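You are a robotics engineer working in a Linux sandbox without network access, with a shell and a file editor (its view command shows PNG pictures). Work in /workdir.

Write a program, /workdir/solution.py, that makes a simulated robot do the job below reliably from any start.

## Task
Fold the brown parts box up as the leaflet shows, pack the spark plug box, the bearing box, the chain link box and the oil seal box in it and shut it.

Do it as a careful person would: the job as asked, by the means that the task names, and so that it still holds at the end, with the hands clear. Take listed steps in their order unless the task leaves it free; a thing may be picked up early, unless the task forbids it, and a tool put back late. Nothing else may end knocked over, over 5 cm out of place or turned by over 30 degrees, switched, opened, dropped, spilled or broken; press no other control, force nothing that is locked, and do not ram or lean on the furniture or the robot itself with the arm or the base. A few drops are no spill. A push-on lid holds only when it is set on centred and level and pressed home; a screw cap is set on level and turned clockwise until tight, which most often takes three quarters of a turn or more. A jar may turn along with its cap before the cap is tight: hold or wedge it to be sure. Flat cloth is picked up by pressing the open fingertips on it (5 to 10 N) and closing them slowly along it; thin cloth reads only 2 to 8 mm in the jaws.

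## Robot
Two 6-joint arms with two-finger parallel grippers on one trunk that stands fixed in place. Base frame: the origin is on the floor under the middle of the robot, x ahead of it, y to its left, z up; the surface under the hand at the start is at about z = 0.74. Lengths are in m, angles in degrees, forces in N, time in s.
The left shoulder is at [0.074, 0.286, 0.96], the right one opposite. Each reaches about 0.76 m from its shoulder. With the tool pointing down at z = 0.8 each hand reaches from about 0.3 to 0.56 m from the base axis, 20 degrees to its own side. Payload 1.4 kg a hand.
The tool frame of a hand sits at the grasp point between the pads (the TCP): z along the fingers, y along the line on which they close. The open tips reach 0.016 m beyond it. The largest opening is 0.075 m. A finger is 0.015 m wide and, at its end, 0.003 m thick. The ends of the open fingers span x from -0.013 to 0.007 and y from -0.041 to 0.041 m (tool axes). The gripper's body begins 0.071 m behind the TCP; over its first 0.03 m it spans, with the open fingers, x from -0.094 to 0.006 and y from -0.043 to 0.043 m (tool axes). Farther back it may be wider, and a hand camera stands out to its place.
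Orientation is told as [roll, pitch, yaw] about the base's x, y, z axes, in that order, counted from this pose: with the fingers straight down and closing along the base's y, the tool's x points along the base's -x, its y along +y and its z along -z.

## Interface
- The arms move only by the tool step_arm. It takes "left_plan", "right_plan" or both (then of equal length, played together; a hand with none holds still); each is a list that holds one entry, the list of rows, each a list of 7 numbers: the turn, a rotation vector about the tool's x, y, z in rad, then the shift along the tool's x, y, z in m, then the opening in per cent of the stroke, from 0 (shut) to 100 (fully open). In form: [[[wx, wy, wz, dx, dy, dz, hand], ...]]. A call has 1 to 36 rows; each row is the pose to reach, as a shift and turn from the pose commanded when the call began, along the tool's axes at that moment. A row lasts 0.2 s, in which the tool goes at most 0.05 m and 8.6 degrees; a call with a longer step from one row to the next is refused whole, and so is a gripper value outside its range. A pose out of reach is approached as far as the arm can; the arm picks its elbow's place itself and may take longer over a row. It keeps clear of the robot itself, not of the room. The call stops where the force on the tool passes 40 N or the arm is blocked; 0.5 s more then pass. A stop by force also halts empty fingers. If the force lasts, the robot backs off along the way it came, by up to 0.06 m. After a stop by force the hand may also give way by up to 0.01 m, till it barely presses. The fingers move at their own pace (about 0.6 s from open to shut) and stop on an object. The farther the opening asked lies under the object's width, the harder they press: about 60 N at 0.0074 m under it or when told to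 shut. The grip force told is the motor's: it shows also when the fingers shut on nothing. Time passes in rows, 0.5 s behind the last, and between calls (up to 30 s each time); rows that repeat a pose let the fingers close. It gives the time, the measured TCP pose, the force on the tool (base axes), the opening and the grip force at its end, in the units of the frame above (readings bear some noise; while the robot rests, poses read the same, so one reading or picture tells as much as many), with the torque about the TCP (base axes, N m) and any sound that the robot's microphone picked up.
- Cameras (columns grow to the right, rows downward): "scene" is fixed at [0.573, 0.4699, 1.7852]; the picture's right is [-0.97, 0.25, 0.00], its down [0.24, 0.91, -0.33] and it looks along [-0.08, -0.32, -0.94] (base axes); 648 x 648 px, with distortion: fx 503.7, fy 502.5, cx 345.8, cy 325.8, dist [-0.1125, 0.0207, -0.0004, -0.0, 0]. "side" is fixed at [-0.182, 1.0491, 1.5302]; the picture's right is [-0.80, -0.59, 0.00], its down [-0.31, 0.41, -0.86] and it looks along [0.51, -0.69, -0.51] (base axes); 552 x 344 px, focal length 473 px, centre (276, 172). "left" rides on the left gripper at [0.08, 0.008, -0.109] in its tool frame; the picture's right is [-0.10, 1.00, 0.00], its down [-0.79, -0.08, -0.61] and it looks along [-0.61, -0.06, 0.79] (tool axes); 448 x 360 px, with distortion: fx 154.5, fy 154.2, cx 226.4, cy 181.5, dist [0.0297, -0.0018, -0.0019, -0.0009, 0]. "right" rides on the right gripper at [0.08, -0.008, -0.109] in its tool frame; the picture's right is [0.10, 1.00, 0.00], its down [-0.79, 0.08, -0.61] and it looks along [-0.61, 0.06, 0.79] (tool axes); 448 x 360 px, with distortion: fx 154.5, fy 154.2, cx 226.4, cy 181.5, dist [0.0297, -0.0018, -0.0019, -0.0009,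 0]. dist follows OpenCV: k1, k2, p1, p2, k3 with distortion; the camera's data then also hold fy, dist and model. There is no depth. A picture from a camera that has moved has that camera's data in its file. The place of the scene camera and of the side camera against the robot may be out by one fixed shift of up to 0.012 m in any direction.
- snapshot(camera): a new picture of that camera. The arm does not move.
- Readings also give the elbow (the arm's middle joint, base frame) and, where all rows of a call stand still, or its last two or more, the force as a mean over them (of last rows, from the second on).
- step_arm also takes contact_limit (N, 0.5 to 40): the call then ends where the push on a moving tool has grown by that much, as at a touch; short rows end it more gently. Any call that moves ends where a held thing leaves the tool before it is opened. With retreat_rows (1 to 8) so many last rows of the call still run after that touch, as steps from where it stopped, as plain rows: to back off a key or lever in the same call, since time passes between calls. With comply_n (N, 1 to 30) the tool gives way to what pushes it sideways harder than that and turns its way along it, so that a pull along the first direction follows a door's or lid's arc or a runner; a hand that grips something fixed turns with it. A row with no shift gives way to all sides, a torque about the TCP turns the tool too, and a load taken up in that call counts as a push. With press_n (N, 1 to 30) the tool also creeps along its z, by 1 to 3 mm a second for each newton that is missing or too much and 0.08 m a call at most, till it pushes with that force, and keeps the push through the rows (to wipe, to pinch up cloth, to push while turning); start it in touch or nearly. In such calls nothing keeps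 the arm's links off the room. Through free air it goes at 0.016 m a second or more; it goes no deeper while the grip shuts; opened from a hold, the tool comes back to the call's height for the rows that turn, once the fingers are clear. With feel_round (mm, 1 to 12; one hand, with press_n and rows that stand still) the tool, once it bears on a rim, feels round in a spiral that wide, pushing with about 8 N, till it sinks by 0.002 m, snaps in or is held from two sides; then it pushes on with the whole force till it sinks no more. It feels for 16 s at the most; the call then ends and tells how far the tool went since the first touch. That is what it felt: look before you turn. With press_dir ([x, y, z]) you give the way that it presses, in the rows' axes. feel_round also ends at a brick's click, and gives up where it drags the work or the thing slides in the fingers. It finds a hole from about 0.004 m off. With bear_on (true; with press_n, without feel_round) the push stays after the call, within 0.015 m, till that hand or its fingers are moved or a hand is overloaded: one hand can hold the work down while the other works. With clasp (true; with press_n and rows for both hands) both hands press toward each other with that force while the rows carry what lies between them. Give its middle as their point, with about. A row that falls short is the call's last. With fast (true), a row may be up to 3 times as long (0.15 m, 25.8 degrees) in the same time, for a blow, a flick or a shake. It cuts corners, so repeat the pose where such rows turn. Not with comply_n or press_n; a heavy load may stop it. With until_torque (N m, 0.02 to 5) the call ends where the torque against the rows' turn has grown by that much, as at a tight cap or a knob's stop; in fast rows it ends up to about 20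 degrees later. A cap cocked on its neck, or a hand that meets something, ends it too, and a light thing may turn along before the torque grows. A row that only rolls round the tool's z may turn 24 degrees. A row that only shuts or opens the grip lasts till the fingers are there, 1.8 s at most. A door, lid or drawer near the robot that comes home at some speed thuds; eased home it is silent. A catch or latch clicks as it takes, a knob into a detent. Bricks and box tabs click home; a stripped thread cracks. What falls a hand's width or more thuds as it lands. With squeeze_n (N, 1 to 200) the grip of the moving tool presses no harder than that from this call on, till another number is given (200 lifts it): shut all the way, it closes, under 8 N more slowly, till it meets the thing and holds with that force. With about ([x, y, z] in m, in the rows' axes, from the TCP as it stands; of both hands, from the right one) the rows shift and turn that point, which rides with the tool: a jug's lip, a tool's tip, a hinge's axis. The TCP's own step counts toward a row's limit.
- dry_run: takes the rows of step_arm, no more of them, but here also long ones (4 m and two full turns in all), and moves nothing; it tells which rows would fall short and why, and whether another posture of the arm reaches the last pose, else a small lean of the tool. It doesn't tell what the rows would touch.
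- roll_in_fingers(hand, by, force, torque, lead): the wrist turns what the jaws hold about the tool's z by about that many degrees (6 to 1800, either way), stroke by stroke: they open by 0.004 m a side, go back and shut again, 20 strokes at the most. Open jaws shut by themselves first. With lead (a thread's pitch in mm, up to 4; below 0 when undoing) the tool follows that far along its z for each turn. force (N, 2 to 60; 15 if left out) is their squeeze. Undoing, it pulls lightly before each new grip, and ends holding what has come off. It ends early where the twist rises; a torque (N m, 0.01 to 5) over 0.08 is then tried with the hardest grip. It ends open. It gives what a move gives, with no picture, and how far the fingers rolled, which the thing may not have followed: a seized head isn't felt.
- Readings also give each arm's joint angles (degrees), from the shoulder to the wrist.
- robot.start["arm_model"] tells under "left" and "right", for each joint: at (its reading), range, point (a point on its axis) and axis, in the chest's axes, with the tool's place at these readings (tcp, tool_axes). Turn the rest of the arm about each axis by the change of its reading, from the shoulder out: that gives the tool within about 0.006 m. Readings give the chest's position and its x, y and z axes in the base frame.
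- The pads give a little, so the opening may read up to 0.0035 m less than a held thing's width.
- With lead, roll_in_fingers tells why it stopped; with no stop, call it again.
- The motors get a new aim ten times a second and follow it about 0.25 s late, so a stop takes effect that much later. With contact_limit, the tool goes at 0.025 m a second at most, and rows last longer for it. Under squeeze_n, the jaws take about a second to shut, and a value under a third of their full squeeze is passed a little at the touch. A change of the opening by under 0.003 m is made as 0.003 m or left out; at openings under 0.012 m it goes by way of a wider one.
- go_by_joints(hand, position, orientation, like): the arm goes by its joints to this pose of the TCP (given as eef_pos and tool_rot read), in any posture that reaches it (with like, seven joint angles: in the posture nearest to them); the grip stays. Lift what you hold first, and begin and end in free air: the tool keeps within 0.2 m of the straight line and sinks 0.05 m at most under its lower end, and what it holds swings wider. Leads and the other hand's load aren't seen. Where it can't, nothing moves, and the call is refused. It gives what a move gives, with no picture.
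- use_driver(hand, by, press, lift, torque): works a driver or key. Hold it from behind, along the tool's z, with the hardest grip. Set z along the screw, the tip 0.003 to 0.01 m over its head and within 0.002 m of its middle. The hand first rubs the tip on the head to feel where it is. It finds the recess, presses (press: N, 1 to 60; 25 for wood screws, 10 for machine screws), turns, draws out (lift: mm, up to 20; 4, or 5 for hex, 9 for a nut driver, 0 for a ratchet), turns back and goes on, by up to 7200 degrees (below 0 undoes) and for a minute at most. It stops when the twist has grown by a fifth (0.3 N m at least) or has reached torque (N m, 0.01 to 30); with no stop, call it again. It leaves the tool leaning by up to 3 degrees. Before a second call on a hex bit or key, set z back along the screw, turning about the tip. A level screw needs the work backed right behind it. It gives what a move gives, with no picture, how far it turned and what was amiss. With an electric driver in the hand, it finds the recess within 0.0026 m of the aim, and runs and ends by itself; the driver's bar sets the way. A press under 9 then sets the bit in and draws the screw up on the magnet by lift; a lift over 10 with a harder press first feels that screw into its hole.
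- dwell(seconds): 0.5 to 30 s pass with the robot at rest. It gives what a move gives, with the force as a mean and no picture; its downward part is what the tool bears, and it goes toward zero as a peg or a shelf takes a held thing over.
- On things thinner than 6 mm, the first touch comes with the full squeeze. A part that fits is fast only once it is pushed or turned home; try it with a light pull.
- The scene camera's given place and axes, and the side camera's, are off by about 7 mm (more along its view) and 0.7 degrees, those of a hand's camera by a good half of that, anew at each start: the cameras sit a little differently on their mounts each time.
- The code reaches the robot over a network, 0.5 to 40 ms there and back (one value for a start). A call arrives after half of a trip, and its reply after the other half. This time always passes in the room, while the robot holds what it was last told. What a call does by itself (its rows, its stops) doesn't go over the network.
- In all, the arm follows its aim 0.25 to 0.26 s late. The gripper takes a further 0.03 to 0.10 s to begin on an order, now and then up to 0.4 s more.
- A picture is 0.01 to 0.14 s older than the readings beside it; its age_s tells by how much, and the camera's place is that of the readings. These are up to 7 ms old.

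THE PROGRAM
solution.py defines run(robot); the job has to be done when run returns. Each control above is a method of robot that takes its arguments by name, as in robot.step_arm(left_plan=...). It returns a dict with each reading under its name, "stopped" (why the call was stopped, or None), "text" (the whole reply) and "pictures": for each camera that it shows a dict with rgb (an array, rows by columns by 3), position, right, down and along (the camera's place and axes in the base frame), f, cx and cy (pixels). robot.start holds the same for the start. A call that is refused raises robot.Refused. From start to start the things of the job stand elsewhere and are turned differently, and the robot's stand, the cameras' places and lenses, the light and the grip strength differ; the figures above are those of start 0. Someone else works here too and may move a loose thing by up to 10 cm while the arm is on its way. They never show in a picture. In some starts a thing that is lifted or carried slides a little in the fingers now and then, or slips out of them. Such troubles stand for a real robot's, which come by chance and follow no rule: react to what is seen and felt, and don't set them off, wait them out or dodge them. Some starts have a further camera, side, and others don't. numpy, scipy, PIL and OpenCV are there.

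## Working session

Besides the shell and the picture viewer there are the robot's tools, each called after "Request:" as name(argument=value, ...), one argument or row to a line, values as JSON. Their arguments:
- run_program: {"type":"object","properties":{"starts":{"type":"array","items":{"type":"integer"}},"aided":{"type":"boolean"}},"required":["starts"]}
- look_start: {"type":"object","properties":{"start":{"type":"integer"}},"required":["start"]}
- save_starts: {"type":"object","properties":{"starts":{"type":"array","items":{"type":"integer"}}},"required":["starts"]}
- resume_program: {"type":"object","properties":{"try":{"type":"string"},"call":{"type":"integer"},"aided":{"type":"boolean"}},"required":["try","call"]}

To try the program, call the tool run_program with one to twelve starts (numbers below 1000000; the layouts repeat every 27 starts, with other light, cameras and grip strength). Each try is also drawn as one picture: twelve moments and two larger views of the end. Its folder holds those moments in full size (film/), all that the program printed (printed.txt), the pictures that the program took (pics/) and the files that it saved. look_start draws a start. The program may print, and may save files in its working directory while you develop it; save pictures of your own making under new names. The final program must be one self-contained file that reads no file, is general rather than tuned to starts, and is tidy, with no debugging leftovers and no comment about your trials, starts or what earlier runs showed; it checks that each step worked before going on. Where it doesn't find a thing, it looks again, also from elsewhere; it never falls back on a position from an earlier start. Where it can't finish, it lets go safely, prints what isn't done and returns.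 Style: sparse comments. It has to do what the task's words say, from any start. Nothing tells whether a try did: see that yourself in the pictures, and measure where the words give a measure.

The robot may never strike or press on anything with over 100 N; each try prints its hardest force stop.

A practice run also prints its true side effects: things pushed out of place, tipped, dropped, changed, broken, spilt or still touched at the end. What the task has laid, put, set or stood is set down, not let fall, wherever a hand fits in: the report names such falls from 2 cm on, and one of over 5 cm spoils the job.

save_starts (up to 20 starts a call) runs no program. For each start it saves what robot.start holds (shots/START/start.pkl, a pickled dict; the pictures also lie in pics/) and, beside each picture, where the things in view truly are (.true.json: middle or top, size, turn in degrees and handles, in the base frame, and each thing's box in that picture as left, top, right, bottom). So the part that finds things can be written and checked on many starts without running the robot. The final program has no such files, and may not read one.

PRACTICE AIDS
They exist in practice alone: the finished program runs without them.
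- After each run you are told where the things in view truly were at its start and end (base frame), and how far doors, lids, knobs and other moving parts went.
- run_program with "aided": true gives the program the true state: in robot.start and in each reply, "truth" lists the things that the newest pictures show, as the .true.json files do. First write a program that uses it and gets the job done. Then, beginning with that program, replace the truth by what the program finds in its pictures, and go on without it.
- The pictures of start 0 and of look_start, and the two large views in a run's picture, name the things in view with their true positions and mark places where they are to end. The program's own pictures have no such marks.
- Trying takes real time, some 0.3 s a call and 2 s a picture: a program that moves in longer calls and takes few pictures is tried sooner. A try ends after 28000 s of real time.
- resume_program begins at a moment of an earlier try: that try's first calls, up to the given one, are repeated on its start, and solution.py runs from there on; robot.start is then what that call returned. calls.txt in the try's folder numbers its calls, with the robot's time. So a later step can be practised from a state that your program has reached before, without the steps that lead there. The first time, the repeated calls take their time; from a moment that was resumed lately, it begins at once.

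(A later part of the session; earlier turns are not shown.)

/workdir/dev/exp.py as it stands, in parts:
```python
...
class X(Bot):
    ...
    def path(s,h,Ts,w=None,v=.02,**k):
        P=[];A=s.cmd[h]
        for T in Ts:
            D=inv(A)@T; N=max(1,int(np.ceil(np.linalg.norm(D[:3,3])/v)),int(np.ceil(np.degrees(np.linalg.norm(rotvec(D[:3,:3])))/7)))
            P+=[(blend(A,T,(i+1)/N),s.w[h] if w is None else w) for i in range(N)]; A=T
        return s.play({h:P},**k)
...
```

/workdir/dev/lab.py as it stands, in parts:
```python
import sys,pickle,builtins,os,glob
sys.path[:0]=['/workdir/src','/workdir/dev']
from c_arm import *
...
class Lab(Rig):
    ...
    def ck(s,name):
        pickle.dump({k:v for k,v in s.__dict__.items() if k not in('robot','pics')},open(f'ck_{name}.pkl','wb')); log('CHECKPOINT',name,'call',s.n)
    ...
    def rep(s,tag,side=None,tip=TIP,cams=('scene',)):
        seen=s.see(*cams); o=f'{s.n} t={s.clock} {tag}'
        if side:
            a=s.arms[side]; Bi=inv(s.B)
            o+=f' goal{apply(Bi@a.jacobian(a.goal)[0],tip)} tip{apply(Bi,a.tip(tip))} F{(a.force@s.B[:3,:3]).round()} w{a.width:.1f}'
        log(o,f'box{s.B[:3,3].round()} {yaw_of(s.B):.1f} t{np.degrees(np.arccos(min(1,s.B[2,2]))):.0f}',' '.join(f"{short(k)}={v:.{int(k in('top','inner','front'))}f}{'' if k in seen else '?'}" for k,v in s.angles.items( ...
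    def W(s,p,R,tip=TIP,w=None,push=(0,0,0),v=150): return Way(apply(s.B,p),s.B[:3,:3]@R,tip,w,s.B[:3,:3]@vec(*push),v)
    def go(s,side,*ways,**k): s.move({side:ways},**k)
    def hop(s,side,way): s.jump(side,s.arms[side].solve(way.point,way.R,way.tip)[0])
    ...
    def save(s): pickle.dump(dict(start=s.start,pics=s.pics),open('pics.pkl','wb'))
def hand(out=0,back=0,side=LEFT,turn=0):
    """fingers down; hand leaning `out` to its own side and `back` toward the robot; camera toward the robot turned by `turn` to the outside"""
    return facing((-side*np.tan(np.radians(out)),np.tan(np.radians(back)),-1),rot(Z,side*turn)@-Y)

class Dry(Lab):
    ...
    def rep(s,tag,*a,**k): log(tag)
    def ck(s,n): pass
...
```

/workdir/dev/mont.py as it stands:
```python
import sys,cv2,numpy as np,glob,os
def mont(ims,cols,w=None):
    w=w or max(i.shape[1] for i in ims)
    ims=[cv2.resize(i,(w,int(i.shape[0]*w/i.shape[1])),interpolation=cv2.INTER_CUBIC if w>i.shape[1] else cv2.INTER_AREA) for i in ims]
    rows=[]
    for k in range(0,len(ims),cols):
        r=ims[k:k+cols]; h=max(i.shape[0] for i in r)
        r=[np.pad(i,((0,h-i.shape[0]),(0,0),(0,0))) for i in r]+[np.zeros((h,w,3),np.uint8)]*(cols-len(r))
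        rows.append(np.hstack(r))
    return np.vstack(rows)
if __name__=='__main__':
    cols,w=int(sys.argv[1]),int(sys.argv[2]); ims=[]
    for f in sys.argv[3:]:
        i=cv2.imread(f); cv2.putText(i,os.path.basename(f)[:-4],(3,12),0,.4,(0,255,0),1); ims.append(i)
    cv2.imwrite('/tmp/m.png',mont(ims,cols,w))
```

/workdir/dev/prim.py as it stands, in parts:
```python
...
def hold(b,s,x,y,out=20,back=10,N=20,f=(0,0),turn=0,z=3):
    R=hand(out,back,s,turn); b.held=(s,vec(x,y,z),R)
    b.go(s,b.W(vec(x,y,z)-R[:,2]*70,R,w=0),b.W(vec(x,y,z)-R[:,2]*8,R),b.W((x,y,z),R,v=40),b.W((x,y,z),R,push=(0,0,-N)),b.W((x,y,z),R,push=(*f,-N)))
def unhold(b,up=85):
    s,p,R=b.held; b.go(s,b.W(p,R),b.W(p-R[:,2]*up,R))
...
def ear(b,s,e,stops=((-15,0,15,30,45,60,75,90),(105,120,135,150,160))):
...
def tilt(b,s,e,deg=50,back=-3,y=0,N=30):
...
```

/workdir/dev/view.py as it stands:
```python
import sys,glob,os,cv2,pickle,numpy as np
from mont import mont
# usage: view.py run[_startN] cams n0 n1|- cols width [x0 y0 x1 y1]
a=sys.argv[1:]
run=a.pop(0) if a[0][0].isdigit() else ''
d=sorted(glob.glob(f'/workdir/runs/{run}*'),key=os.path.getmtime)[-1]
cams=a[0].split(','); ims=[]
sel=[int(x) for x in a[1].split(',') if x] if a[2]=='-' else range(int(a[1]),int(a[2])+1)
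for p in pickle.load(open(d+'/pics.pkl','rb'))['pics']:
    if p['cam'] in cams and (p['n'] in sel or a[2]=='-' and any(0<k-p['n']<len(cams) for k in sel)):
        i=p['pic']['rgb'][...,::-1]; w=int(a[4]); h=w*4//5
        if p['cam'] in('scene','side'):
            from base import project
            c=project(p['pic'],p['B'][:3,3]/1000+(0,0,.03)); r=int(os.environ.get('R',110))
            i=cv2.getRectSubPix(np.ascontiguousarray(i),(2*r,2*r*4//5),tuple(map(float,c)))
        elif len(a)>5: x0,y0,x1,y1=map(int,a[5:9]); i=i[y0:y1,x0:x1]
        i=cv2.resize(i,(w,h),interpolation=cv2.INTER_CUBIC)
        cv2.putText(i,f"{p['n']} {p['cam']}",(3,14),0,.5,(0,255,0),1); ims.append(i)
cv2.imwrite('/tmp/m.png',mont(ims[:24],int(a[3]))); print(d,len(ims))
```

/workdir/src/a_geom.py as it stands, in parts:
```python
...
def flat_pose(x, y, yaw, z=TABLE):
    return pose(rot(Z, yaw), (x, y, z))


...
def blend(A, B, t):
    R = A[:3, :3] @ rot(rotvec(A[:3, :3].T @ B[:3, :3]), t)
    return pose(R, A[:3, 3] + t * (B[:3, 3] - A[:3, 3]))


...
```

```bash
cd /workdir; for r in 038 040 041; do echo == $r; cat runs/${r}_start0/log.txt | sed 's/ t=[0-9.]*//' | cut -c1-230; done; ls runs/041_start0; cat runs/041_start0/printed.txt | head -40
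```

```text
== 038
79 up goal[ 49.6 -73.7  96.6] tip[ 53.5 -92.4  96. ] F[  5. -13.   4.] w0.0 box[468.  52. 740.] -94.8 t0 inner=10.2 top=11.0 front=69.0 Rfe=87 Rs=87 Lfe=87 Ls=87 Rbe=-34 Lbe=-31
81 60 goal[ 51.  -51.   80.4] tip[ 52.1 -55.6  79.3] F[ 4. -7.  5.] w59.6 box[476.  51. 740.] -90.0 t0 inner=12.5 top=22.3 front=90.5 Rfe=90 Rs=87 Lfe=90 Ls=87 Rbe=-34 Lbe=-31
83 88 goal[ 55.  -29.5  60.9] tip[ 53.6 -40.7  58.4] F[  2. -10.   7.] w59.6 box[476.  51. 740.] -90.0 t0 inner=16.4 top=68.0 front=90.6 Rfe=94 Rs=87 Lfe=94 Ls=87 Rbe=-34 Lbe=-31
85 105 goal[ 55.  -22.4  43. ] tip[ 53.8 -26.2  41.2] F[ 1. -3.  6.] w56.4 box[476.  51. 740.] -90.0 t0 inner=17.2 top=91.5 front=90.6 Rfe=94 Rs=90 Lfe=94 Ls=90 Rbe=-34 Lbe=-31
87 135 goal[ 54.6 -32.5  23. ] tip[ 51.9 -29.6  22.3] F[-1.  1.  6.] w46.8 box[476.  51. 740.] -90.0 t0 inner=32.6 top=98.1 front=90.3 Rfe=93 Rs=90 Lfe=93 Ls=90 Rbe=-34 Lbe=-31
89 160 goal[ 55.  -49.   12.1] tip[ 50.8 -44.8  13.2] F[-2.  4.  3.] w29.6 box[476.  51. 740.] -90.0 t0 inner=55.2 top=97.9 front=90.3 Rfe=92 Rs=90 Lfe=92 Ls=90 Rbe=-34 Lbe=-31
91 180 goal[ 55.  -61.7   9.1] tip[ 51.4 -55.6  10.6] F[ 2.  0. 10.] w19.2 box[476.  51. 740.] -90.0 t0 inner=82.8 top=83.1 front=88.7 Rfe=90 Rs=90 Lfe=90 Ls=90 Rbe=-34 Lbe=-31
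93 pinch goal[ 55.  -68.3  10. ] tip[ 53.9 -63.3  10.4] F[ 3. -5.  6.] w19.2 box[476.  51. 740.] -90.0 t0 inner=83.7 top=82.4 front=88.7 Rfe=90 Rs=90 Lfe=90 Ls=90 Rbe=-34 Lbe=-31
CHECKPOINT pinched call 93
95 pinch60 goal[ 55.  -68.5  10. ] tip[ 54.  -67.4  10.6] F[-1. -1.  9.] w9.2 box[476.  51. 740.] -90.0 t0 inner=110.0 top=70.1 front=89.9 Rfe=90 Rs=90 Lfe=90 Ls=90 Rbe=-34 Lbe=-31
97 pull5 goal[ 55. -63.   8.] tip[ 55.3 -63.5   3.8] F[1. 2. 0.] w20.4 box[476.  51. 740.] -90.0 t0 inner=108.8 top=69.6 front=89.8 Rfe=90 Rs=90 Lfe=90 Ls=90 Rbe=-34 Lbe=-31
99 pull10 goal[ 55.  -62.8   8. ] tip[ 55.7 -64.8   3.4] F[-0.  7.  2.] w20.4 box[476.  51. 740.] -90.0 t0 inner=108.8 top=69.6 front=89.8 Rfe=90 Rs=90 Lfe=90 Ls=90 Rbe=-34 Lbe=-31
101 pull16 goal[ 55. -63.   8.] tip[ 55.4 -66.8   2.8] F[2. 9. 5.] w20.8 box[476.  51. 740.] -90.0 t0 inner=108.8 top=69.6 front=89.8 Rfe=90 Rs=90 Lfe=90 Ls=90 Rbe=-34 Lbe=-31
103 open goal[ 55.  -59.8  10. ] tip[ 57.  -67.1   6.4] F[ 4. -5.  2.] w39.6 box[476.  51. 740.] -90.0 t0 inner=108.8 top=69.5 front=89.8 Rfe=90 Rs=90 Lfe=90 Ls=90 Rbe=-34 Lbe=-31
107 up goal[ 55.  -68.3 100. ] tip[ 54.  -67.8  98.7] F[-1.  2. -3.] w39.6 box[476.  51. 740.] -90.0 t0 inner=108.7 top=69.5 front=89.8 Rfe=90 Rs=90 Lfe=90 Ls=90 Rbe=-34 Lbe=-31
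CHECKPOINT rolled call 107
== 040
   # 110 ['stops so far: 1, the hardest at 51 N', 'stopped in row 5 (right hand): the force on the tool passed its limit at 51 N (the readings are from after the stop); the commanded pose is now the measured one'] [array([0., 2., 
== 041
96 down goal[-55. -68.  56.] tip[-55.7 -72.3  51. ] F[-2.  3. 22.] w0.0 box[476.  51. 740.] -90.0 t0 inner=84.7 top=81.8 front=88.7 Rfe=90 Rs=90 Lfe=90 Ls=90 Rbe=-34 Lbe=-31
98 pinch14 goal[ 55.  -67.5   9. ] tip[ 53.8 -63.8   9. ] F[ 2. -5. 14.] w18.8 box[476.  51. 740.] -90.0 t0 inner=84.7 top=81.9 front=88.7 Rfe=90 Rs=90 Lfe=90 Ls=90 Rbe=-34 Lbe=-31
100 pinch20 goal[ 55.  -67.5   9. ] tip[ 54.3 -64.1   8.6] F[-0. -3. 14.] w18.8 box[476.  51. 740.] -90.0 t0 inner=85.0 top=81.7 front=88.7 Rfe=90 Rs=90 Lfe=90 Ls=90 Rbe=-34 Lbe=-31
102 pinch28 goal[ 55.  -67.5   9. ] tip[ 54.5 -64.3   8.6] F[-4.  2. 15.] w18.4 box[476.  51. 740.] -90.0 t0 inner=86.2 top=80.9 front=88.8 Rfe=90 Rs=90 Lfe=90 Ls=90 Rbe=-34 Lbe=-31
104 pinch40 goal[ 55.  -67.5   9. ] tip[ 53.7 -64.6   9. ] F[ 2. -4. 13.] w17.6 box[476.  51. 740.] -90.0 t0 inner=87.7 top=80.0 front=88.8 Rfe=90 Rs=90 Lfe=90 Ls=90 Rbe=-34 Lbe=-31
106 pinch200 goal[ 55.  -67.5   9. ] tip[ 53.7 -65.8   8.9] F[ 4. -6. 13.] w15.2 box[476.  51. 740.] -90.0 t0 inner=96.4 top=74.8 front=89.1 Rfe=90 Rs=90 Lfe=90 Ls=90 Rbe=-34 Lbe=-31
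108 pinch40 goal[ 55.  -67.5   9. ] tip[ 54.3 -65.3   8.9] F[-1. -0. 15.] w14.4 box[476.  51. 740.] -90.0 t0 inner=97.8 top=74.0 front=89.1 Rfe=90 Rs=90 Lfe=90 Ls=90 Rbe=-34 Lbe=-31
110 pinch28 goal[ 55.  -67.5   9. ] tip[ 54.6 -65.6   8.8] F[-2. -1. 15.] w14.4 box[476.  51. 740.] -90.0 t0 inner=98.6 top=73.5 front=89.2 Rfe=90 Rs=90 Lfe=90 Ls=90 Rbe=-34 Lbe=-31
112 pinch20 goal[ 55.  -67.5   9. ] tip[ 54.4 -65.9   8.8] F[ 2. -6. 14.] w14.4 box[476.  51. 740.] -90.0 t0 inner=99.0 top=73.3 front=89.2 Rfe=90 Rs=90 Lfe=90 Ls=90 Rbe=-34 Lbe=-31
114 pinch12 goal[ 55.  -67.5   9. ] tip[ 54.4 -65.9   8.8] F[ 0.  1. 16.] w14.4 box[476.  51. 740.] -90.0 t0 inner=99.3 top=73.1 front=89.2 Rfe=90 Rs=90 Lfe=90 Ls=90 Rbe=-34 Lbe=-31
116 pinch6 goal[ 55.  -67.5   9. ] tip[ 54.  -65.8   8.5] F[ 2. -4. 14.] w14.4 box[476.  51. 740.] -90.0 t0 inner=99.4 top=73.0 front=89.2 Rfe=90 Rs=90 Lfe=90 Ls=90 Rbe=-34 Lbe=-31
118 open goal[ 55. -68.  10.] tip[ 56.4 -70.    8.1] F[-2.  2. -4.] w29.6 box[476.  51. 740.] -90.0 t0 inner=98.7 top=73.5 front=89.1 Rfe=90 Rs=90 Lfe=90 Ls=90 Rbe=-34 Lbe=-31
122 up goal[ 55.  -68.2 100. ] tip[ 52.9 -66.2  99.4] F[-1.  0. -2.] w29.6 box[476.  51. 740.] -90.0 t0 inner=98.5 top=73.4 front=89.1 Rfe=90 Rs=90 Lfe=90 Ls=90 Rbe=-34 Lbe=-31
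CHECKPOINT seated call 122
calls.txt
ck_seated.pkl
film
film.png
log.txt
pics
pics.pkl
printed.txt
solution.py
```

View /workdir/start0/pics/000_scene.png

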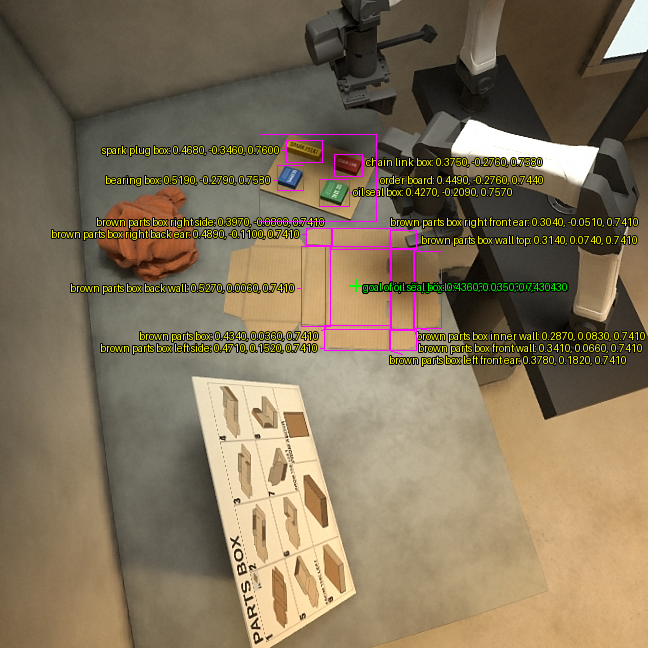

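```bash
cd /workdir; cat > solution.py <<'E'
import sys
sys.path.insert(0,'/workdir/dev')
from prim import *
def run(robot):
    b=Lab(robot,0,('038','pinched')); W=b.W; s=RIGHT; x=55; cam=('right',)
    R=hand(16,2,s,90); Q=hand(22,3,-s)
    try:
        b.go(s,*[W((x,-68.5,10),R,TIP,0)]*7,squeeze_n=200); b.rep(f'pinch',s,TIP,cam)
        unhold(b,80)
        b.go(-s,W((-x,-66,75),Q),W((-x,-66,58),Q,v=40),W((-x,-66,56),Q,push=-28*Z))
        b.rep('down',-s,TIP,cam+('left',))
        for N in (40,28,20,12,6):
            b.go(s,*[W((x,-68.5,9),R,TIP,0,push=-10*Z)]*3,squeeze_n=N); b.rep(f'pinch{N}',s,TIP,cam)
        b.go(s,W((x,-68,10),R,TIP,30),squeeze_n=200); b.rep('open',s,TIP,cam)
        b.go(-s,W((-x,-66,56),Q),W((-x-30,-50,110),Q))
        b.go(s,W((x,-68,100),R,TIP,30)); b.rep('up',s,TIP,cam+('scene',)); b.ck('seated')
    finally: b.save()
E
```

```text
(no output)
```

Request:
resume_program(
  try="038_start0",
  call=93,
  aided=true,
)

```text
start 0: the program ran to its end; ended at 169 s after 22 calls; force stops 0; side effects: none; picture: runs/042_start0/film.png
truly, at the start (base frame, m): brown parts box middle [0.434, 0.036, 0.741], turned -108.0 degrees; spark plug box middle [0.468, -0.346, 0.76], turned 53.0 degrees; brown parts box inside top [0.436, 0.035, 0.743], turned -108.0 degrees; bearing box middle [0.519, -0.279, 0.758], turned 53.0 degrees; chain link box middle [0.375, -0.276, 0.758], turned 53.0 degrees; oil seal box middle [0.427, -0.209, 0.757], turned 53.0 degrees; brown parts box inner wall middle [0.287, 0.083, 0.741], turned to -0.0 degrees (shut 90.0, open 0.0); brown parts box wall top middle [0.314, 0.074, 0.741], turned to -0.0 degrees (shut 90.0, open 0.0); brown parts box front wall middle [0.341, 0.066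, 0.741], turned to -0.0 degrees (shut 90.0, open 0.0); brown parts box right front ear middle [0.304, -0.051, 0.741], turned to -0.0 degrees (shut 90.0, open 0.0); brown parts box right side middle [0.397, -0.08, 0.741], turned to 0.0 degrees (shut 90.0, open 0.0); brown parts box left front ear middle [0.378, 0.182, 0.741], turned to -0.0 degrees (shut 90.0, open 0.0); order board middle [0.449, -0.276, 0.744], turned 53.0 degrees; brown parts box left side middle [0.471, 0.152, 0.741], turned to 0.0 degrees (shut 90.0, open 0.0); brown parts box back wall middle [0.527, 0.006, 0.741], turned to -0.0 degrees (shut 90.0, open 0.0); brown parts box right back ear middle [0.489, -0.11, 0.741], turned to 0.0 degrees (shut 90.0, open 0.0)
truly, at the end (base frame, m): brown parts box middle [0.469, 0.053, 0.742], turned -87.0 degrees; spark plug box middle [0.468, -0.346, 0.76], turned 53.0 degrees; brown parts box inside top [0.471, 0.053, 0.743], turned -87.0 degrees; bearing box middle [0.519, -0.279, 0.758], turned 53.0 degrees; chain link box middle [0.375, -0.276, 0.758], turned 53.0 degrees; oil seal box middle [0.427, -0.209, 0.757], turned 53.0 degrees; brown parts box wall top middle [0.401, 0.05, 0.792], turned to 94.0 degrees (shut 90.0, open 0.0); brown parts box front wall middle [0.398, 0.049, 0.767], turned to 89.5 degrees (shut 90.0, open 0.0); brown parts box inner wall middle [0.405, 0.05, 0.767], turned to 85.2 degrees (shut 90.0, open 0.0); brown parts box left side middle [0.464, 0.149, 0.767], turned to 90.3 degrees (shut 90.0, open 0.0); brown parts box right side middle [0.474, -0.043, 0.767], turned to 90.4 degrees (shut 90.0, open 0.0); brown parts box left back ear middle [0.556, 0.169, 0.767], turned to -31.0 degrees (shut 90.0, open 0.0);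 brown parts box right back ear middle [0.567, -0.054, 0.767], turned to -34.2 degrees (shut 90.0, open 0.0); brown parts box back wall middle [0.566, 0.058, 0.742], turned to -0.0 degrees (shut 90.0, open 0.0); brown parts box left lid wing middle [0.656, 0.174, 0.742], turned to -0.0 degrees (shut 90.0, open 0.0); order board middle [0.449, -0.276, 0.744], turned 53.0 degrees
truly, parts that move: brown parts box inner wall turns from 90 (shut) to 0 (open) degrees: -0 at the start, -0 to 109.3 on the way, 85.2 at the end; brown parts box wall top turns from 90 (shut) to 0 (open) degrees: -0 at the start, -0 to 95 on the way, 94 at the end; brown parts box front wall turns from 90 (shut) to 0 (open) degrees: -0 at the start, -0 to 89.9 on the way, 89.5 at the end; brown parts box right front ear turns from 90 (shut) to 0 (open) degrees: -0 at the start, -0 to -0 on the way, -0 at the end; brown parts box right side turns from 90 (shut) to 0 (open) degrees: 0 at the start, 0 to 90.4 on the way, 90.4 at the end; brown parts box left front ear turns from 90 (shut) to 0 (open) degrees: -0 at the start, -0 to 89.6 on the way, 89.6 at the end; brown parts box left side turns from 90 (shut) to 0 (open) degrees: 0 at the start, 0 to 90.4 on the way, 90.3 at the end; brown parts box back wall turns from 90 (shut) to 0 (open) degrees: -0 at the start, -1.1 to -0 on the way, -0 at the end
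```

```bash
cd /workdir; dev/ll | sed 's/ t=[0-9.]*//' | cut -c1-200
```

```text
== 042_start0
95 pinch goal[ 54.8 -69.1  10. ] tip[ 53.4 -67.8  11.6] F[ 1. -2.  4.] w8.8 box[476.  51. 740.] -89.8 t0 inner=109.3 top=70.8 front=89.9 Rfe=90? Rs=90 Lfe=90 Ls=90 Rbe=-34 Lbe=-31
99 down goal[-55.4 -63.7  56. ] tip[-58.2 -68.4  50.9] F[-4.  1. 27.] w0.0 box[476.  50. 742.] -90.0 t2 inner=106.3 top=74.0 front=89.8 Rfe=90? Rs=90 Lfe=90 Ls=90 Rbe=-34 Lbe=-31
101 pinch40 goal[ 54.8 -68.3   9.2] tip[ 52.7 -69.   10.6] F[-1.  3. 11.] w8.8 box[476.  50. 745.] -89.8 t4 inner=104.5 top=75.8 front=89.8 Rfe=90? Rs=90 Lfe=90? Ls=90 Rbe=-34 Lbe=-31
   SOUND 102 step_arm heard: click, click
   # 102 ['heard: click, click'] [array([-0.,  3., 25.]), array([ 3.,  2., 12.])]
103 pinch28 goal[ 55.  -68.3   8.6] tip[ 53.1 -68.6  10. ] F[-2.  4. 12.] w8.8 box[476.  50. 747.] -89.8 t6 inner=100.2 top=80.3 front=89.6 Rfe=90? Rs=90 Lfe=90? Ls=90 Rbe=-34 Lbe=-31
105 pinch20 goal[ 54.8 -67.9   9.1] tip[ 53.5 -68.5   9.7] F[-2.  4. 11.] w8.8 box[475.  50. 750.] -90.0 t8 inner=97.0 top=83.5 front=89.6 Rfe=90? Rs=90 Lfe=90? Ls=90 Rbe=-34 Lbe=-31
107 pinch12 goal[ 54.8 -68.4   9. ] tip[ 53.1 -68.5   9.1] F[-2.  5.  8.] w9.2 box[475.  50. 752.] -89.8 t10 inner=89.9 top=90.7 front=89.5 Rfe=90? Rs=90 Lfe=90? Ls=90 Rbe=-34 Lbe=-31
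109 pinch6 goal[ 55.  -68.5   8.9] tip[ 52.5 -67.9   8.9] F[1. 1. 8.] w9.6 box[475.  50. 754.] -89.8 t11 inner=85.5 top=95.0 front=89.5 Rfe=90? Rs=90 Lfe=90? Ls=90 Rbe=-34 Lbe=-31
111 open goal[ 55. -68.  10.] tip[ 55.5 -68.6   8.5] F[-4.  3. -4.] w30.0 box[475.  50. 754.] -89.8 t11 inner=85.5 top=95.0 front=89.5 Rfe=90? Rs=90 Lfe=90? Ls=90 Rbe=-34 Lbe=-31
115 up goal[ 54.1 -83.5  98.3] tip[ 52.4 -81.6  98.1] F[ 0.  0. -3.] w30.0 box[469.  53. 740.] -86.9 t0 inner=85.2 top=94.0 front=89.5 Rfe=90? Rs=90 Lfe=90? Ls=90 Rbe=-34 Lbe=-31
CHECKPOINT seated call 115
```

```bash
cd /workdir/dev; python view.py right,left 95 115 3 448
```

```text
/workdir/runs/042_start0 10
```

View /tmp/m.png

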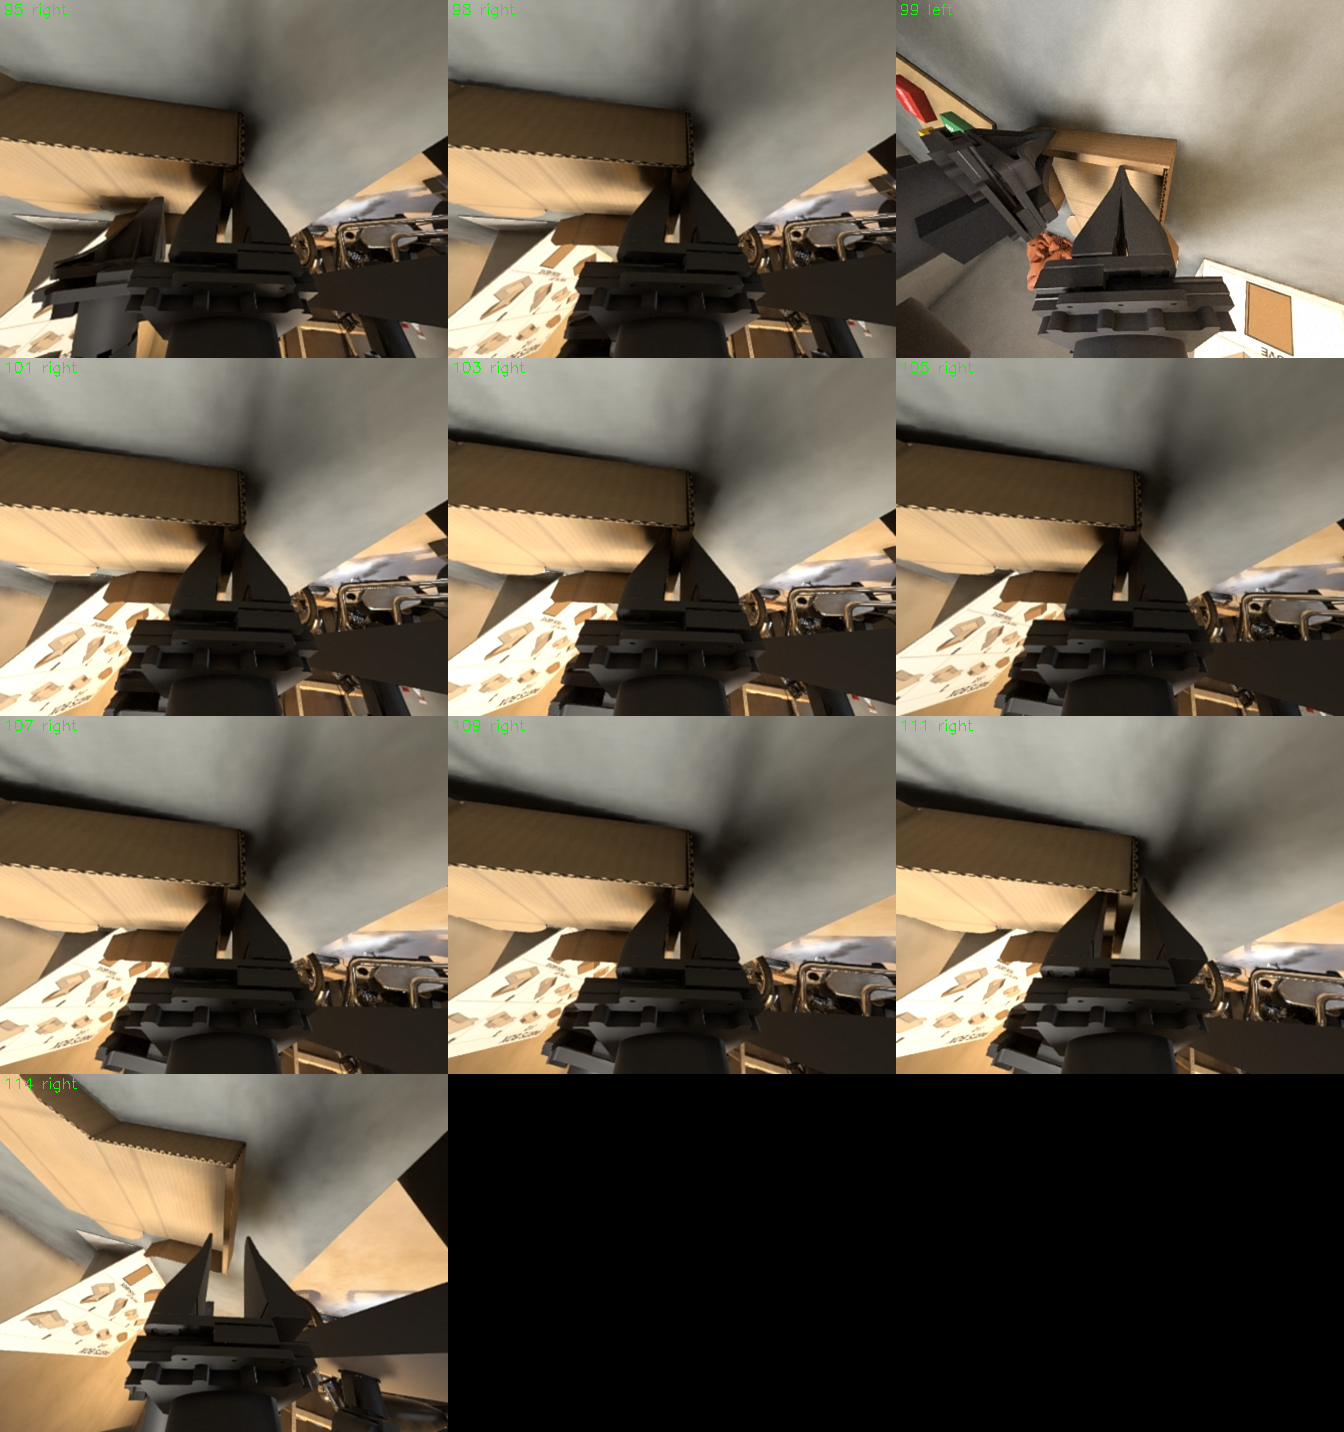

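```bash
cd /workdir; cat > solution.py <<'E'
import sys
sys.path.insert(0,'/workdir/dev')
from prim import *
def run(robot):
    b=Lab(robot,0,('038','pinched')); W=b.W; s=RIGHT; x=55; cam=('right',)
    R=hand(16,2,s,90)
    try:
        for a in (0,5,10,14,5,-5,-10,-15,0):
            b.go(s,*[W((x,-68.5,10),rot(X,a)@R,TIP,0)]*(3 if a else 6),squeeze_n=35); b.rep(f'rock{a}',s,TIP,cam)
        b.go(s,W((x,-68,10),R,TIP,30),squeeze_n=200); b.rep('open',s,TIP,cam)
        b.go(s,W((x,-68,100),R,TIP,30)); b.rep('up',s,TIP,cam+('scene',)); b.ck('seated')
    finally: b.save()
E
```

```text
(no output)
```

Request:
resume_program(
  try="038_start0",
  call=93,
  aided=true,
)

```text
start 0: the program ran to its end; ended at 168 s after 23 calls; force stops 0; side effects: pk box is still touched; picture: runs/043_start0/film.png
truly, at the start (base frame, m): brown parts box middle [0.434, 0.036, 0.741], turned -108.0 degrees; spark plug box middle [0.468, -0.346, 0.76], turned 53.0 degrees; brown parts box inside top [0.436, 0.035, 0.743], turned -108.0 degrees; bearing box middle [0.519, -0.279, 0.758], turned 53.0 degrees; chain link box middle [0.375, -0.276, 0.758], turned 53.0 degrees; oil seal box middle [0.427, -0.209, 0.757], turned 53.0 degrees; brown parts box inner wall middle [0.287, 0.083, 0.741], turned to -0.0 degrees (shut 90.0, open 0.0); brown parts box wall top middle [0.314, 0.074, 0.741], turned to -0.0 degrees (shut 90.0, open 0.0); brown parts box front wall middle [0.341, 0.066, 0.741], turned to -0.0 degrees (shut 90.0, open 0.0); brown parts box right front ear middle [0.304, -0.051, 0.741], turned to -0.0 degrees (shut 90.0, open 0.0); brown parts box right side middle [0.397, -0.08, 0.741], turned to 0.0 degrees (shut 90.0, open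 0.0); brown parts box left front ear middle [0.378, 0.182, 0.741], turned to -0.0 degrees (shut 90.0, open 0.0); order board middle [0.449, -0.276, 0.744], turned 53.0 degrees; brown parts box left side middle [0.471, 0.152, 0.741], turned to 0.0 degrees (shut 90.0, open 0.0); brown parts box back wall middle [0.527, 0.006, 0.741], turned to -0.0 degrees (shut 90.0, open 0.0); brown parts box right back ear middle [0.489, -0.11, 0.741], turned to 0.0 degrees (shut 90.0, open 0.0)
truly, at the end (base frame, m): brown parts box middle [0.474, 0.043, 0.741], turned -91.0 degrees; spark plug box middle [0.468, -0.346, 0.76], turned 53.0 degrees; brown parts box inside top [0.476, 0.043, 0.743], turned -91.0 degrees; bearing box middle [0.519, -0.279, 0.758], turned 53.0 degrees; chain link box middle [0.375, -0.276, 0.758], turned 53.0 degrees; oil seal box middle [0.427, -0.209, 0.757], turned 53.0 degrees; brown parts box left side middle [0.476, 0.139, 0.767], turned to 90.4 degrees (shut 90.0, open 0.0); brown parts box wall top middle [0.406, 0.044, 0.793], turned to 79.9 degrees (shut 90.0, open 0.0); brown parts box left front ear middle [0.407, 0.111, 0.767], turned to 89.6 degrees (shut 90.0, open 0.0); brown parts box back wall middle [0.572, 0.041, 0.742], turned to 0.0 degrees (shut 90.0, open 0.0); brown parts box inner wall middle [0.41, 0.044, 0.769], turned to 99.2 degrees (shut 90.0, open 0.0); brown parts box left back ear middle [0.569, 0.152, 0.767], turned to -31.0 degrees (shut 90.0, open 0.0); brown parts box front wall middle [0.403, 0.044, 0.767], turned to 89.5 degrees (shut 90.0, open 0.0); brown parts box right side middle [0.472, -0.053, 0.767], turned to 90.6 degrees (shut 90.0, open 0.0); brown parts box right back ear middle [0.564, -0.071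, 0.767], turned to -34.3 degrees (shut 90.0, open 0.0); brown parts box lid middle [0.664, 0.039, 0.742], turned to -0.0 degrees (shut 90.0, open 0.0)
truly, parts that move: brown parts box inner wall turns from 90 (shut) to 0 (open) degrees: -0 at the start, -0 to 110.6 on the way, 99.2 at the end; brown parts box wall top turns from 90 (shut) to 0 (open) degrees: -0 at the start, -0 to 82.4 on the way, 79.9 at the end; brown parts box front wall turns from 90 (shut) to 0 (open) degrees: -0 at the start, -0 to 90.5 on the way, 89.5 at the end; brown parts box right front ear turns from 90 (shut) to 0 (open) degrees: -0 at the start, -0 to 89.9 on the way, 89.9 at the end; brown parts box right side turns from 90 (shut) to 0 (open) degrees: 0 at the start, 0 to 90.6 on the way, 90.6 at the end; brown parts box left front ear turns from 90 (shut) to 0 (open) degrees: -0 at the start, -0 to 90 on the way, 89.6 at the end; brown parts box left side turns from 90 (shut) to 0 (open) degrees: 0 at the start, 0 to 90.4 on the way, 90.4 at the end; brown parts box back wall turns from 90 (shut) to 0 (open) degrees: -0 at the start, -1 to 2.1 on the way, 0 at the end
```

```bash
cd /workdir; dev/ll | sed 's/ t=[0-9.]*//' | cut -c1-160
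```

```text
== 043_start0
95 rock0 goal[ 55.  -68.5  10. ] tip[ 53.2 -65.7  11.4] F[ 0. -1.  5.] w12.8 box[476.  51. 740.] -90.0 t0 inner=103.3 top=70.9 front=89.4 Rfe=90? Rs=90 Lfe=90 L
97 rock5 goal[ 54.2 -66.8  10. ] tip[ 51.2 -67.3  12.1] F[-4.  7.  1.] w11.2 box[475.  49. 740.] -90.5 t0 inner=109.5 top=68.5 front=89.8 Rfe=90 Rs=90 Lfe=90 Ls
99 rock10 goal[ 54.8 -65.6  10. ] tip[ 51.7 -65.6  13. ] F[-1.  5.  2.] w14.4 box[473.  48. 740.] -91.7 t0 inner=109.4 top=64.3 front=89.5 Rfe=90 Rs=90 Lfe=90 L
101 rock14 goal[ 54.7 -65.8  10.1] tip[ 51.2 -65.7  13.3] F[3. 4. 6.] w16.4 box[471.  46. 741.] -92.7 t1 inner=110.6 top=60.0 front=89.4 Rfe=90 Rs=90 Lfe=90 Ls=
103 rock5 goal[ 55.  -67.2   9.9] tip[ 52.1 -67.4  11.5] F[ 4. -1.  4.] w12.4 box[470.  46. 740.] -93.2 t0 inner=105.5 top=70.1 front=89.5 Rfe=90 Rs=90 Lfe=90 L
105 rock-5 goal[ 55.  -68.5  10. ] tip[ 54.1 -67.9  10.9] F[-5.  1.  5.] w8.8 box[470.  46. 740.] -93.2 t0 inner=108.2 top=72.0 front=90.5 Rfe=90? Rs=90 Lfe=90 
107 rock-10 goal[ 52.7 -71.    8.5] tip[ 54.4 -68.6   9.8] F[-2. -3.  5.] w10.4 box[472.  45. 741.] -92.2 t1 inner=103.5 top=76.8 front=90.5 Rfe=90? Rs=90 Lfe=9
   SOUND 108 step_arm heard: click, click
   # 108 ['heard: click, click'] [array([ 0.,  1., 23.]), array([-4.,  3.,  8.])]
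109 rock-15 goal[ 52.6 -72.    5.9] tip[ 55.4 -70.1   8.8] F[-3. -5.  8.] w13.6 box[474.  43. 743.] -91.2 t2 inner=99.8 top=80.7 front=90.5 Rfe=90? Rs=91 Lfe=90
111 rock0 goal[ 54.4 -68.2  15.4] tip[ 52.4 -67.9  12. ] F[-4.  5. -8.] w8.8 box[474.  43. 740.] -91.1 t0 inner=100.1 top=80.3 front=89.7 Rfe=90? Rs=91 Lfe=90 L
113 open goal[ 55. -68.  10.] tip[ 55.3 -69.2   9.1] F[-3.  6. -2.] w30.4 box[474.  43. 740.] -91.1 t0 inner=99.2 top=79.9 front=89.5 Rfe=90? Rs=91 Lfe=90 Ls=90
116 up goal[ 55. -68. 100.] tip[ 54.2 -65.9  99.1] F[-0.  1. -3.] w30.4 box[474.  43. 740.] -91.1 t0 inner=99.2 top=79.9 front=89.5 Rfe=90? Rs=91 Lfe=90 Ls=90 R
CHECKPOINT seated call 116
```

```bash
cd /workdir; cat >> dev/prim.py <<'E'
def shift(b,s,goal,y=0,N=30):
    W=b.W; cam=(b.arms[s].name,); k=('side',s); O=vec(0,0,0); R=hand(0,8,s); B=b.B
    at=lambda r=30,**kw: W((s*96.5,y,1.5+r),R,O,**kw)
    b.go(s,at(100,w=36),at(60),at(v=80)); b.go(s,*[at(w=0)]*5,squeeze_n=N)
    ways=[]
    for t in np.linspace(0,1,8)[1:]: b.B=blend(B,goal,t); ways.append(at(v=100))
    b.go(s,*ways); b.go(s,at(w=36),at(36),at(100),squeeze_n=200); b.rep('shifted',s,O,cam+('scene',))
E
cat > solution.py <<'E'
import sys
sys.path.insert(0,'/workdir/dev')
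from prim import *
def run(robot):
    b=Lab(robot,0,('043','seated')); W=b.W
    try:
        unhold(b); b.go(LEFT,W((-130,0,130),hand(15,10,LEFT)))
        b.go(RIGHT,W((110,-20,130),hand(5,5,RIGHT,30)))
        shift(b,RIGHT,flat_pose(370,30,-90))
        b.ck('near')
        hold(b,RIGHT,35,-30,18,N=15); ear(b,LEFT,1); unhold(b)
        b.go(RIGHT,W((130,40,110),hand(20,5,RIGHT)))
        hold(b,LEFT,-35,-30,18,N=15); ear(b,RIGHT,1); unhold(b)
        b.go(LEFT,W((-130,0,130),hand(15,10,LEFT)))
        b.ck('backears')
        tilt(b,RIGHT,1,50,back=40,y=0)
        b.rep('end',RIGHT,TIP,('scene','side'))
        b.ck('tilted')
    finally: b.save()
E
cat > /tmp/d.py <<'E'
import os; os.environ['DRY']='1'
import sys; sys.path[:0]=['/workdir','/workdir/dev']
import prim,solution
from prim import *
def L(robot,*a):
    b=Dry(flat_pose(474,43,-91),{'front':90,'top':90,'inner':90,('side',1):90,('side',-1):90,('back ear',1):-33,('back ear',-1):-33}); b.held=(-1,vec(-36,20,3),hand(22,10,-1)); b.save=lambda:0
    b.hop(-1,b.W((-36,20,3),hand(22,10,-1))); b.hop(1,b.W((55,-68,100),hand(16,2,1,90))); return b
solution.Lab=L; solution.run(None)
E
python /tmp/d.py
```

```text
shifted
ear90
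ear160
off
ear90
ear160
off
grip
tilted
down
end
```

Request:
resume_program(
  try="043_start0",
  call=116,
  aided=true,
)

```text
start 0: the program ran to its end; ended at 231 s after 44 calls; force stops 0; side effects: none; picture: runs/044_start0/film.png
truly, at the start (base frame, m): brown parts box middle [0.434, 0.036, 0.741], turned -108.0 degrees; spark plug box middle [0.468, -0.346, 0.76], turned 53.0 degrees; brown parts box inside top [0.436, 0.035, 0.743], turned -108.0 degrees; bearing box middle [0.519, -0.279, 0.758], turned 53.0 degrees; chain link box middle [0.375, -0.276, 0.758], turned 53.0 degrees; oil seal box middle [0.427, -0.209, 0.757], turned 53.0 degrees; brown parts box inner wall middle [0.287, 0.083, 0.741], turned to -0.0 degrees (shut 90.0, open 0.0); brown parts box wall top middle [0.314, 0.074, 0.741], turned to -0.0 degrees (shut 90.0, open 0.0); brown parts box front wall middle [0.341, 0.066, 0.741], turned to -0.0 degrees (shut 90.0, open 0.0); brown parts box right front ear middle [0.304, -0.051, 0.741], turned to -0.0 degrees (shut 90.0, open 0.0); brown parts box right side middle [0.397, -0.08, 0.741], turned to 0.0 degrees (shut 90.0, open 0.0); brown parts box left front ear middle [0.378, 0.182, 0.741], turned to -0.0 degrees (shut 90.0, open 0.0); order board middle [0.449, -0.276, 0.744], turned 53.0 degrees; brown parts box left side middle [0.471, 0.152, 0.741], turned to 0.0 degrees (shut 90.0, open 0.0); brown parts box back wall middle [0.527, 0.006, 0.741], turned to -0.0 degrees (shut 90.0, open 0.0); brown parts box right back ear middle [0.489, -0.11, 0.741], turned to 0.0 degrees (shut 90.0, open 0.0)
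truly, at the end (base frame, m): brown parts box middle [0.372, 0.024, 0.741], turned -91.0 degrees; spark plug box middle [0.468, -0.346, 0.76], turned 53.0 degrees; brown parts box inside top [0.374, 0.024, 0.743], turned -91.0 degrees; bearing box middle [0.519, -0.279, 0.758], turned 53.0 degrees; chain link box middle [0.375, -0.276, 0.758], turned 53.0 degrees; oil seal box middle [0.427, -0.209, 0.757], turned 53.0 degrees; brown parts box right side middle [0.371, -0.073, 0.767], turned to 90.4 degrees (shut 90.0, open 0.0); brown parts box right back ear middle [0.441, -0.045, 0.767], turned to 88.0 degrees (shut 90.0, open 0.0); brown parts box right front ear middle [0.303, -0.042, 0.767], turned to 89.6 degrees (shut 90.0, open 0.0); brown parts box wall top middle [0.304, 0.025, 0.793], turned to 79.9 degrees (shut 90.0, open 0.0); brown parts box left side middle [0.374, 0.12, 0.767], turned to 90.4 degrees (shut 90.0, open 0.0); brown parts box inner wall middle [0.308, 0.025, 0.769], turned to 99.2 degrees (shut 90.0, open 0.0); brown parts box front wall middle [0.301, 0.025, 0.767], turned to 89.5 degrees (shut 90.0, open 0.0); brown parts box left back ear middle [0.442, 0.09, 0.767], turned to 88.6 degrees (shut 90.0, open 0.0); brown parts box back wall middle [0.469, 0.022, 0.749], turned to 15.9 degrees (shut 90.0, open 0.0); brown parts box right lid wing middle [0.558, -0.09, 0.775], turned to 0.9 degrees (shut 90.0, open 0.0)
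truly, parts that move: brown parts box inner wall turns from 90 (shut) to 0 (open) degrees: -0 at the start, -0 to 110.6 on the way, 99.2 at the end; brown parts box wall top turns from 90 (shut) to 0 (open) degrees: -0 at the start, -0 to 82.4 on the way, 79.9 at the end; brown parts box front wall turns from 90 (shut) to 0 (open) degrees: -0 at the start, -0 to 90.5 on the way, 89.5 at the end; brown parts box right front ear turns from 90 (shut) to 0 (open) degrees: -0 at the start, -0 to 89.6 on the way, 89.6 at the end; brown parts box right side turns from 90 (shut) to 0 (open) degrees: 0 at the start, 0 to 90.6 on the way, 90.4 at the end; brown parts box left front ear turns from 90 (shut) to 0 (open) degrees: -0 at the start, -0 to 90 on the way, 89.6 at the end; brown parts box left side turns from 90 (shut) to 0 (open) degrees: 0 at the start, 0 to 90.4 on the way, 90.4 at the end; brown parts box back wall turns from 90 (shut) to 0 (open) degrees: -0 at the start, -1 to 47.2 on the way, 15.9 at the end
```

```bash
cd /workdir; cat > dev/l2 <<'E'
#!/bin/bash
/workdir/dev/ll | sed -E 's/ t=[0-9.]*//; s/ (inner|top|front|Rfe|Lfe)=[-0-9.?]+//g; s/ +/ /g; s/\. / /g; s/\.\]/]/g' | cut -c1-${1:-220}
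E
chmod +x dev/l2; dev/l2
```

```text
== 044_start0
125 shifted goal[ 94.1 -1.9 101.5] tip[ 94.7 1.7 101.8] F[-1 1 -3] w36.4 box[373 28 740] -90.5 t0 Rs=90 Ls=90 Rbe=-34 Lbe=-31
CHECKPOINT near call 125
129 ear90 goal[-51.5 75.7 32.7] tip[-49.8 76.3 31.2] F[ 4 9 -3] w0.0 box[373 28 740] -90.5 t0 Rs=90 Ls=90 Rbe=-34 Lbe=87
131 ear160 goal[-73.7 28.7 32.8] tip[-75.5 30.4 31.9] F[ 3 6 -2] w0.0 box[373 28 740] -90.5 t0 Rs=90 Ls=90 Rbe=-34 Lbe=160
135 off goal[-54.6 91.5 87.7] tip[-54.9 94.1 83.9] F[ 0 2 -3] w0.0 box[373 28 740] -90.5 t0 Rs=90 Ls=90 Rbe=-34 Lbe=90
141 ear90 goal[51.5 75.5 32.7] tip[49.5 76.8 31.3] F[-1 2 -3] w0.0 box[373 28 740] -90.5 t0 Rs=90 Ls=90 Rbe=86 Lbe=90
143 ear160 goal[73.7 28.7 32.8] tip[74.2 30.7 31.3] F[-5 7 -0] w0.0 box[373 28 740] -90.5 t0 Rs=90 Ls=90 Rbe=159 Lbe=90
147 off goal[54.6 91.5 87.7] tip[53.8 95.7 86.5] F[-1 2 -3] w0.0 box[373 28 740] -90.5 t0 Rs=90 Ls=90 Rbe=89 Lbe=90
CHECKPOINT backears call 149
152 grip goal[96.1 0.2 31.5] tip[96.5 -0.1 30.3] F[-4 3 0] w2.4 box[373 27 740] -90.7 t0 Rs=90 Ls=90 Rbe=89 Lbe=90
155 tilted goal[99.8 -7.6 24.2] tip[99 -2.3 27.9] F[ 3 -7 -3] w2.4 box[411 30 794] -91.4 t47 Rs=90 Ls=90 back=47 Rbe=88 Lbe=89
158 down goal[ 93.1 0.9 101.5] tip[ 91 3.1 103.3] F[ 0 1 -4] w30.4 box[372 24 740] -90.9 t0 Rs=90 Ls=90 back=16 Rbe=88 Lbe=89
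160 end goal[93.1 9.6 88 ] tip[90.7 12.1 89.9] F[ 0 1 -4] w30.4 box[372 24 740] -90.9 t0 Rs=90 Ls=90 back=16 Rbe=88 Lbe=89
CHECKPOINT tilted call 160
```

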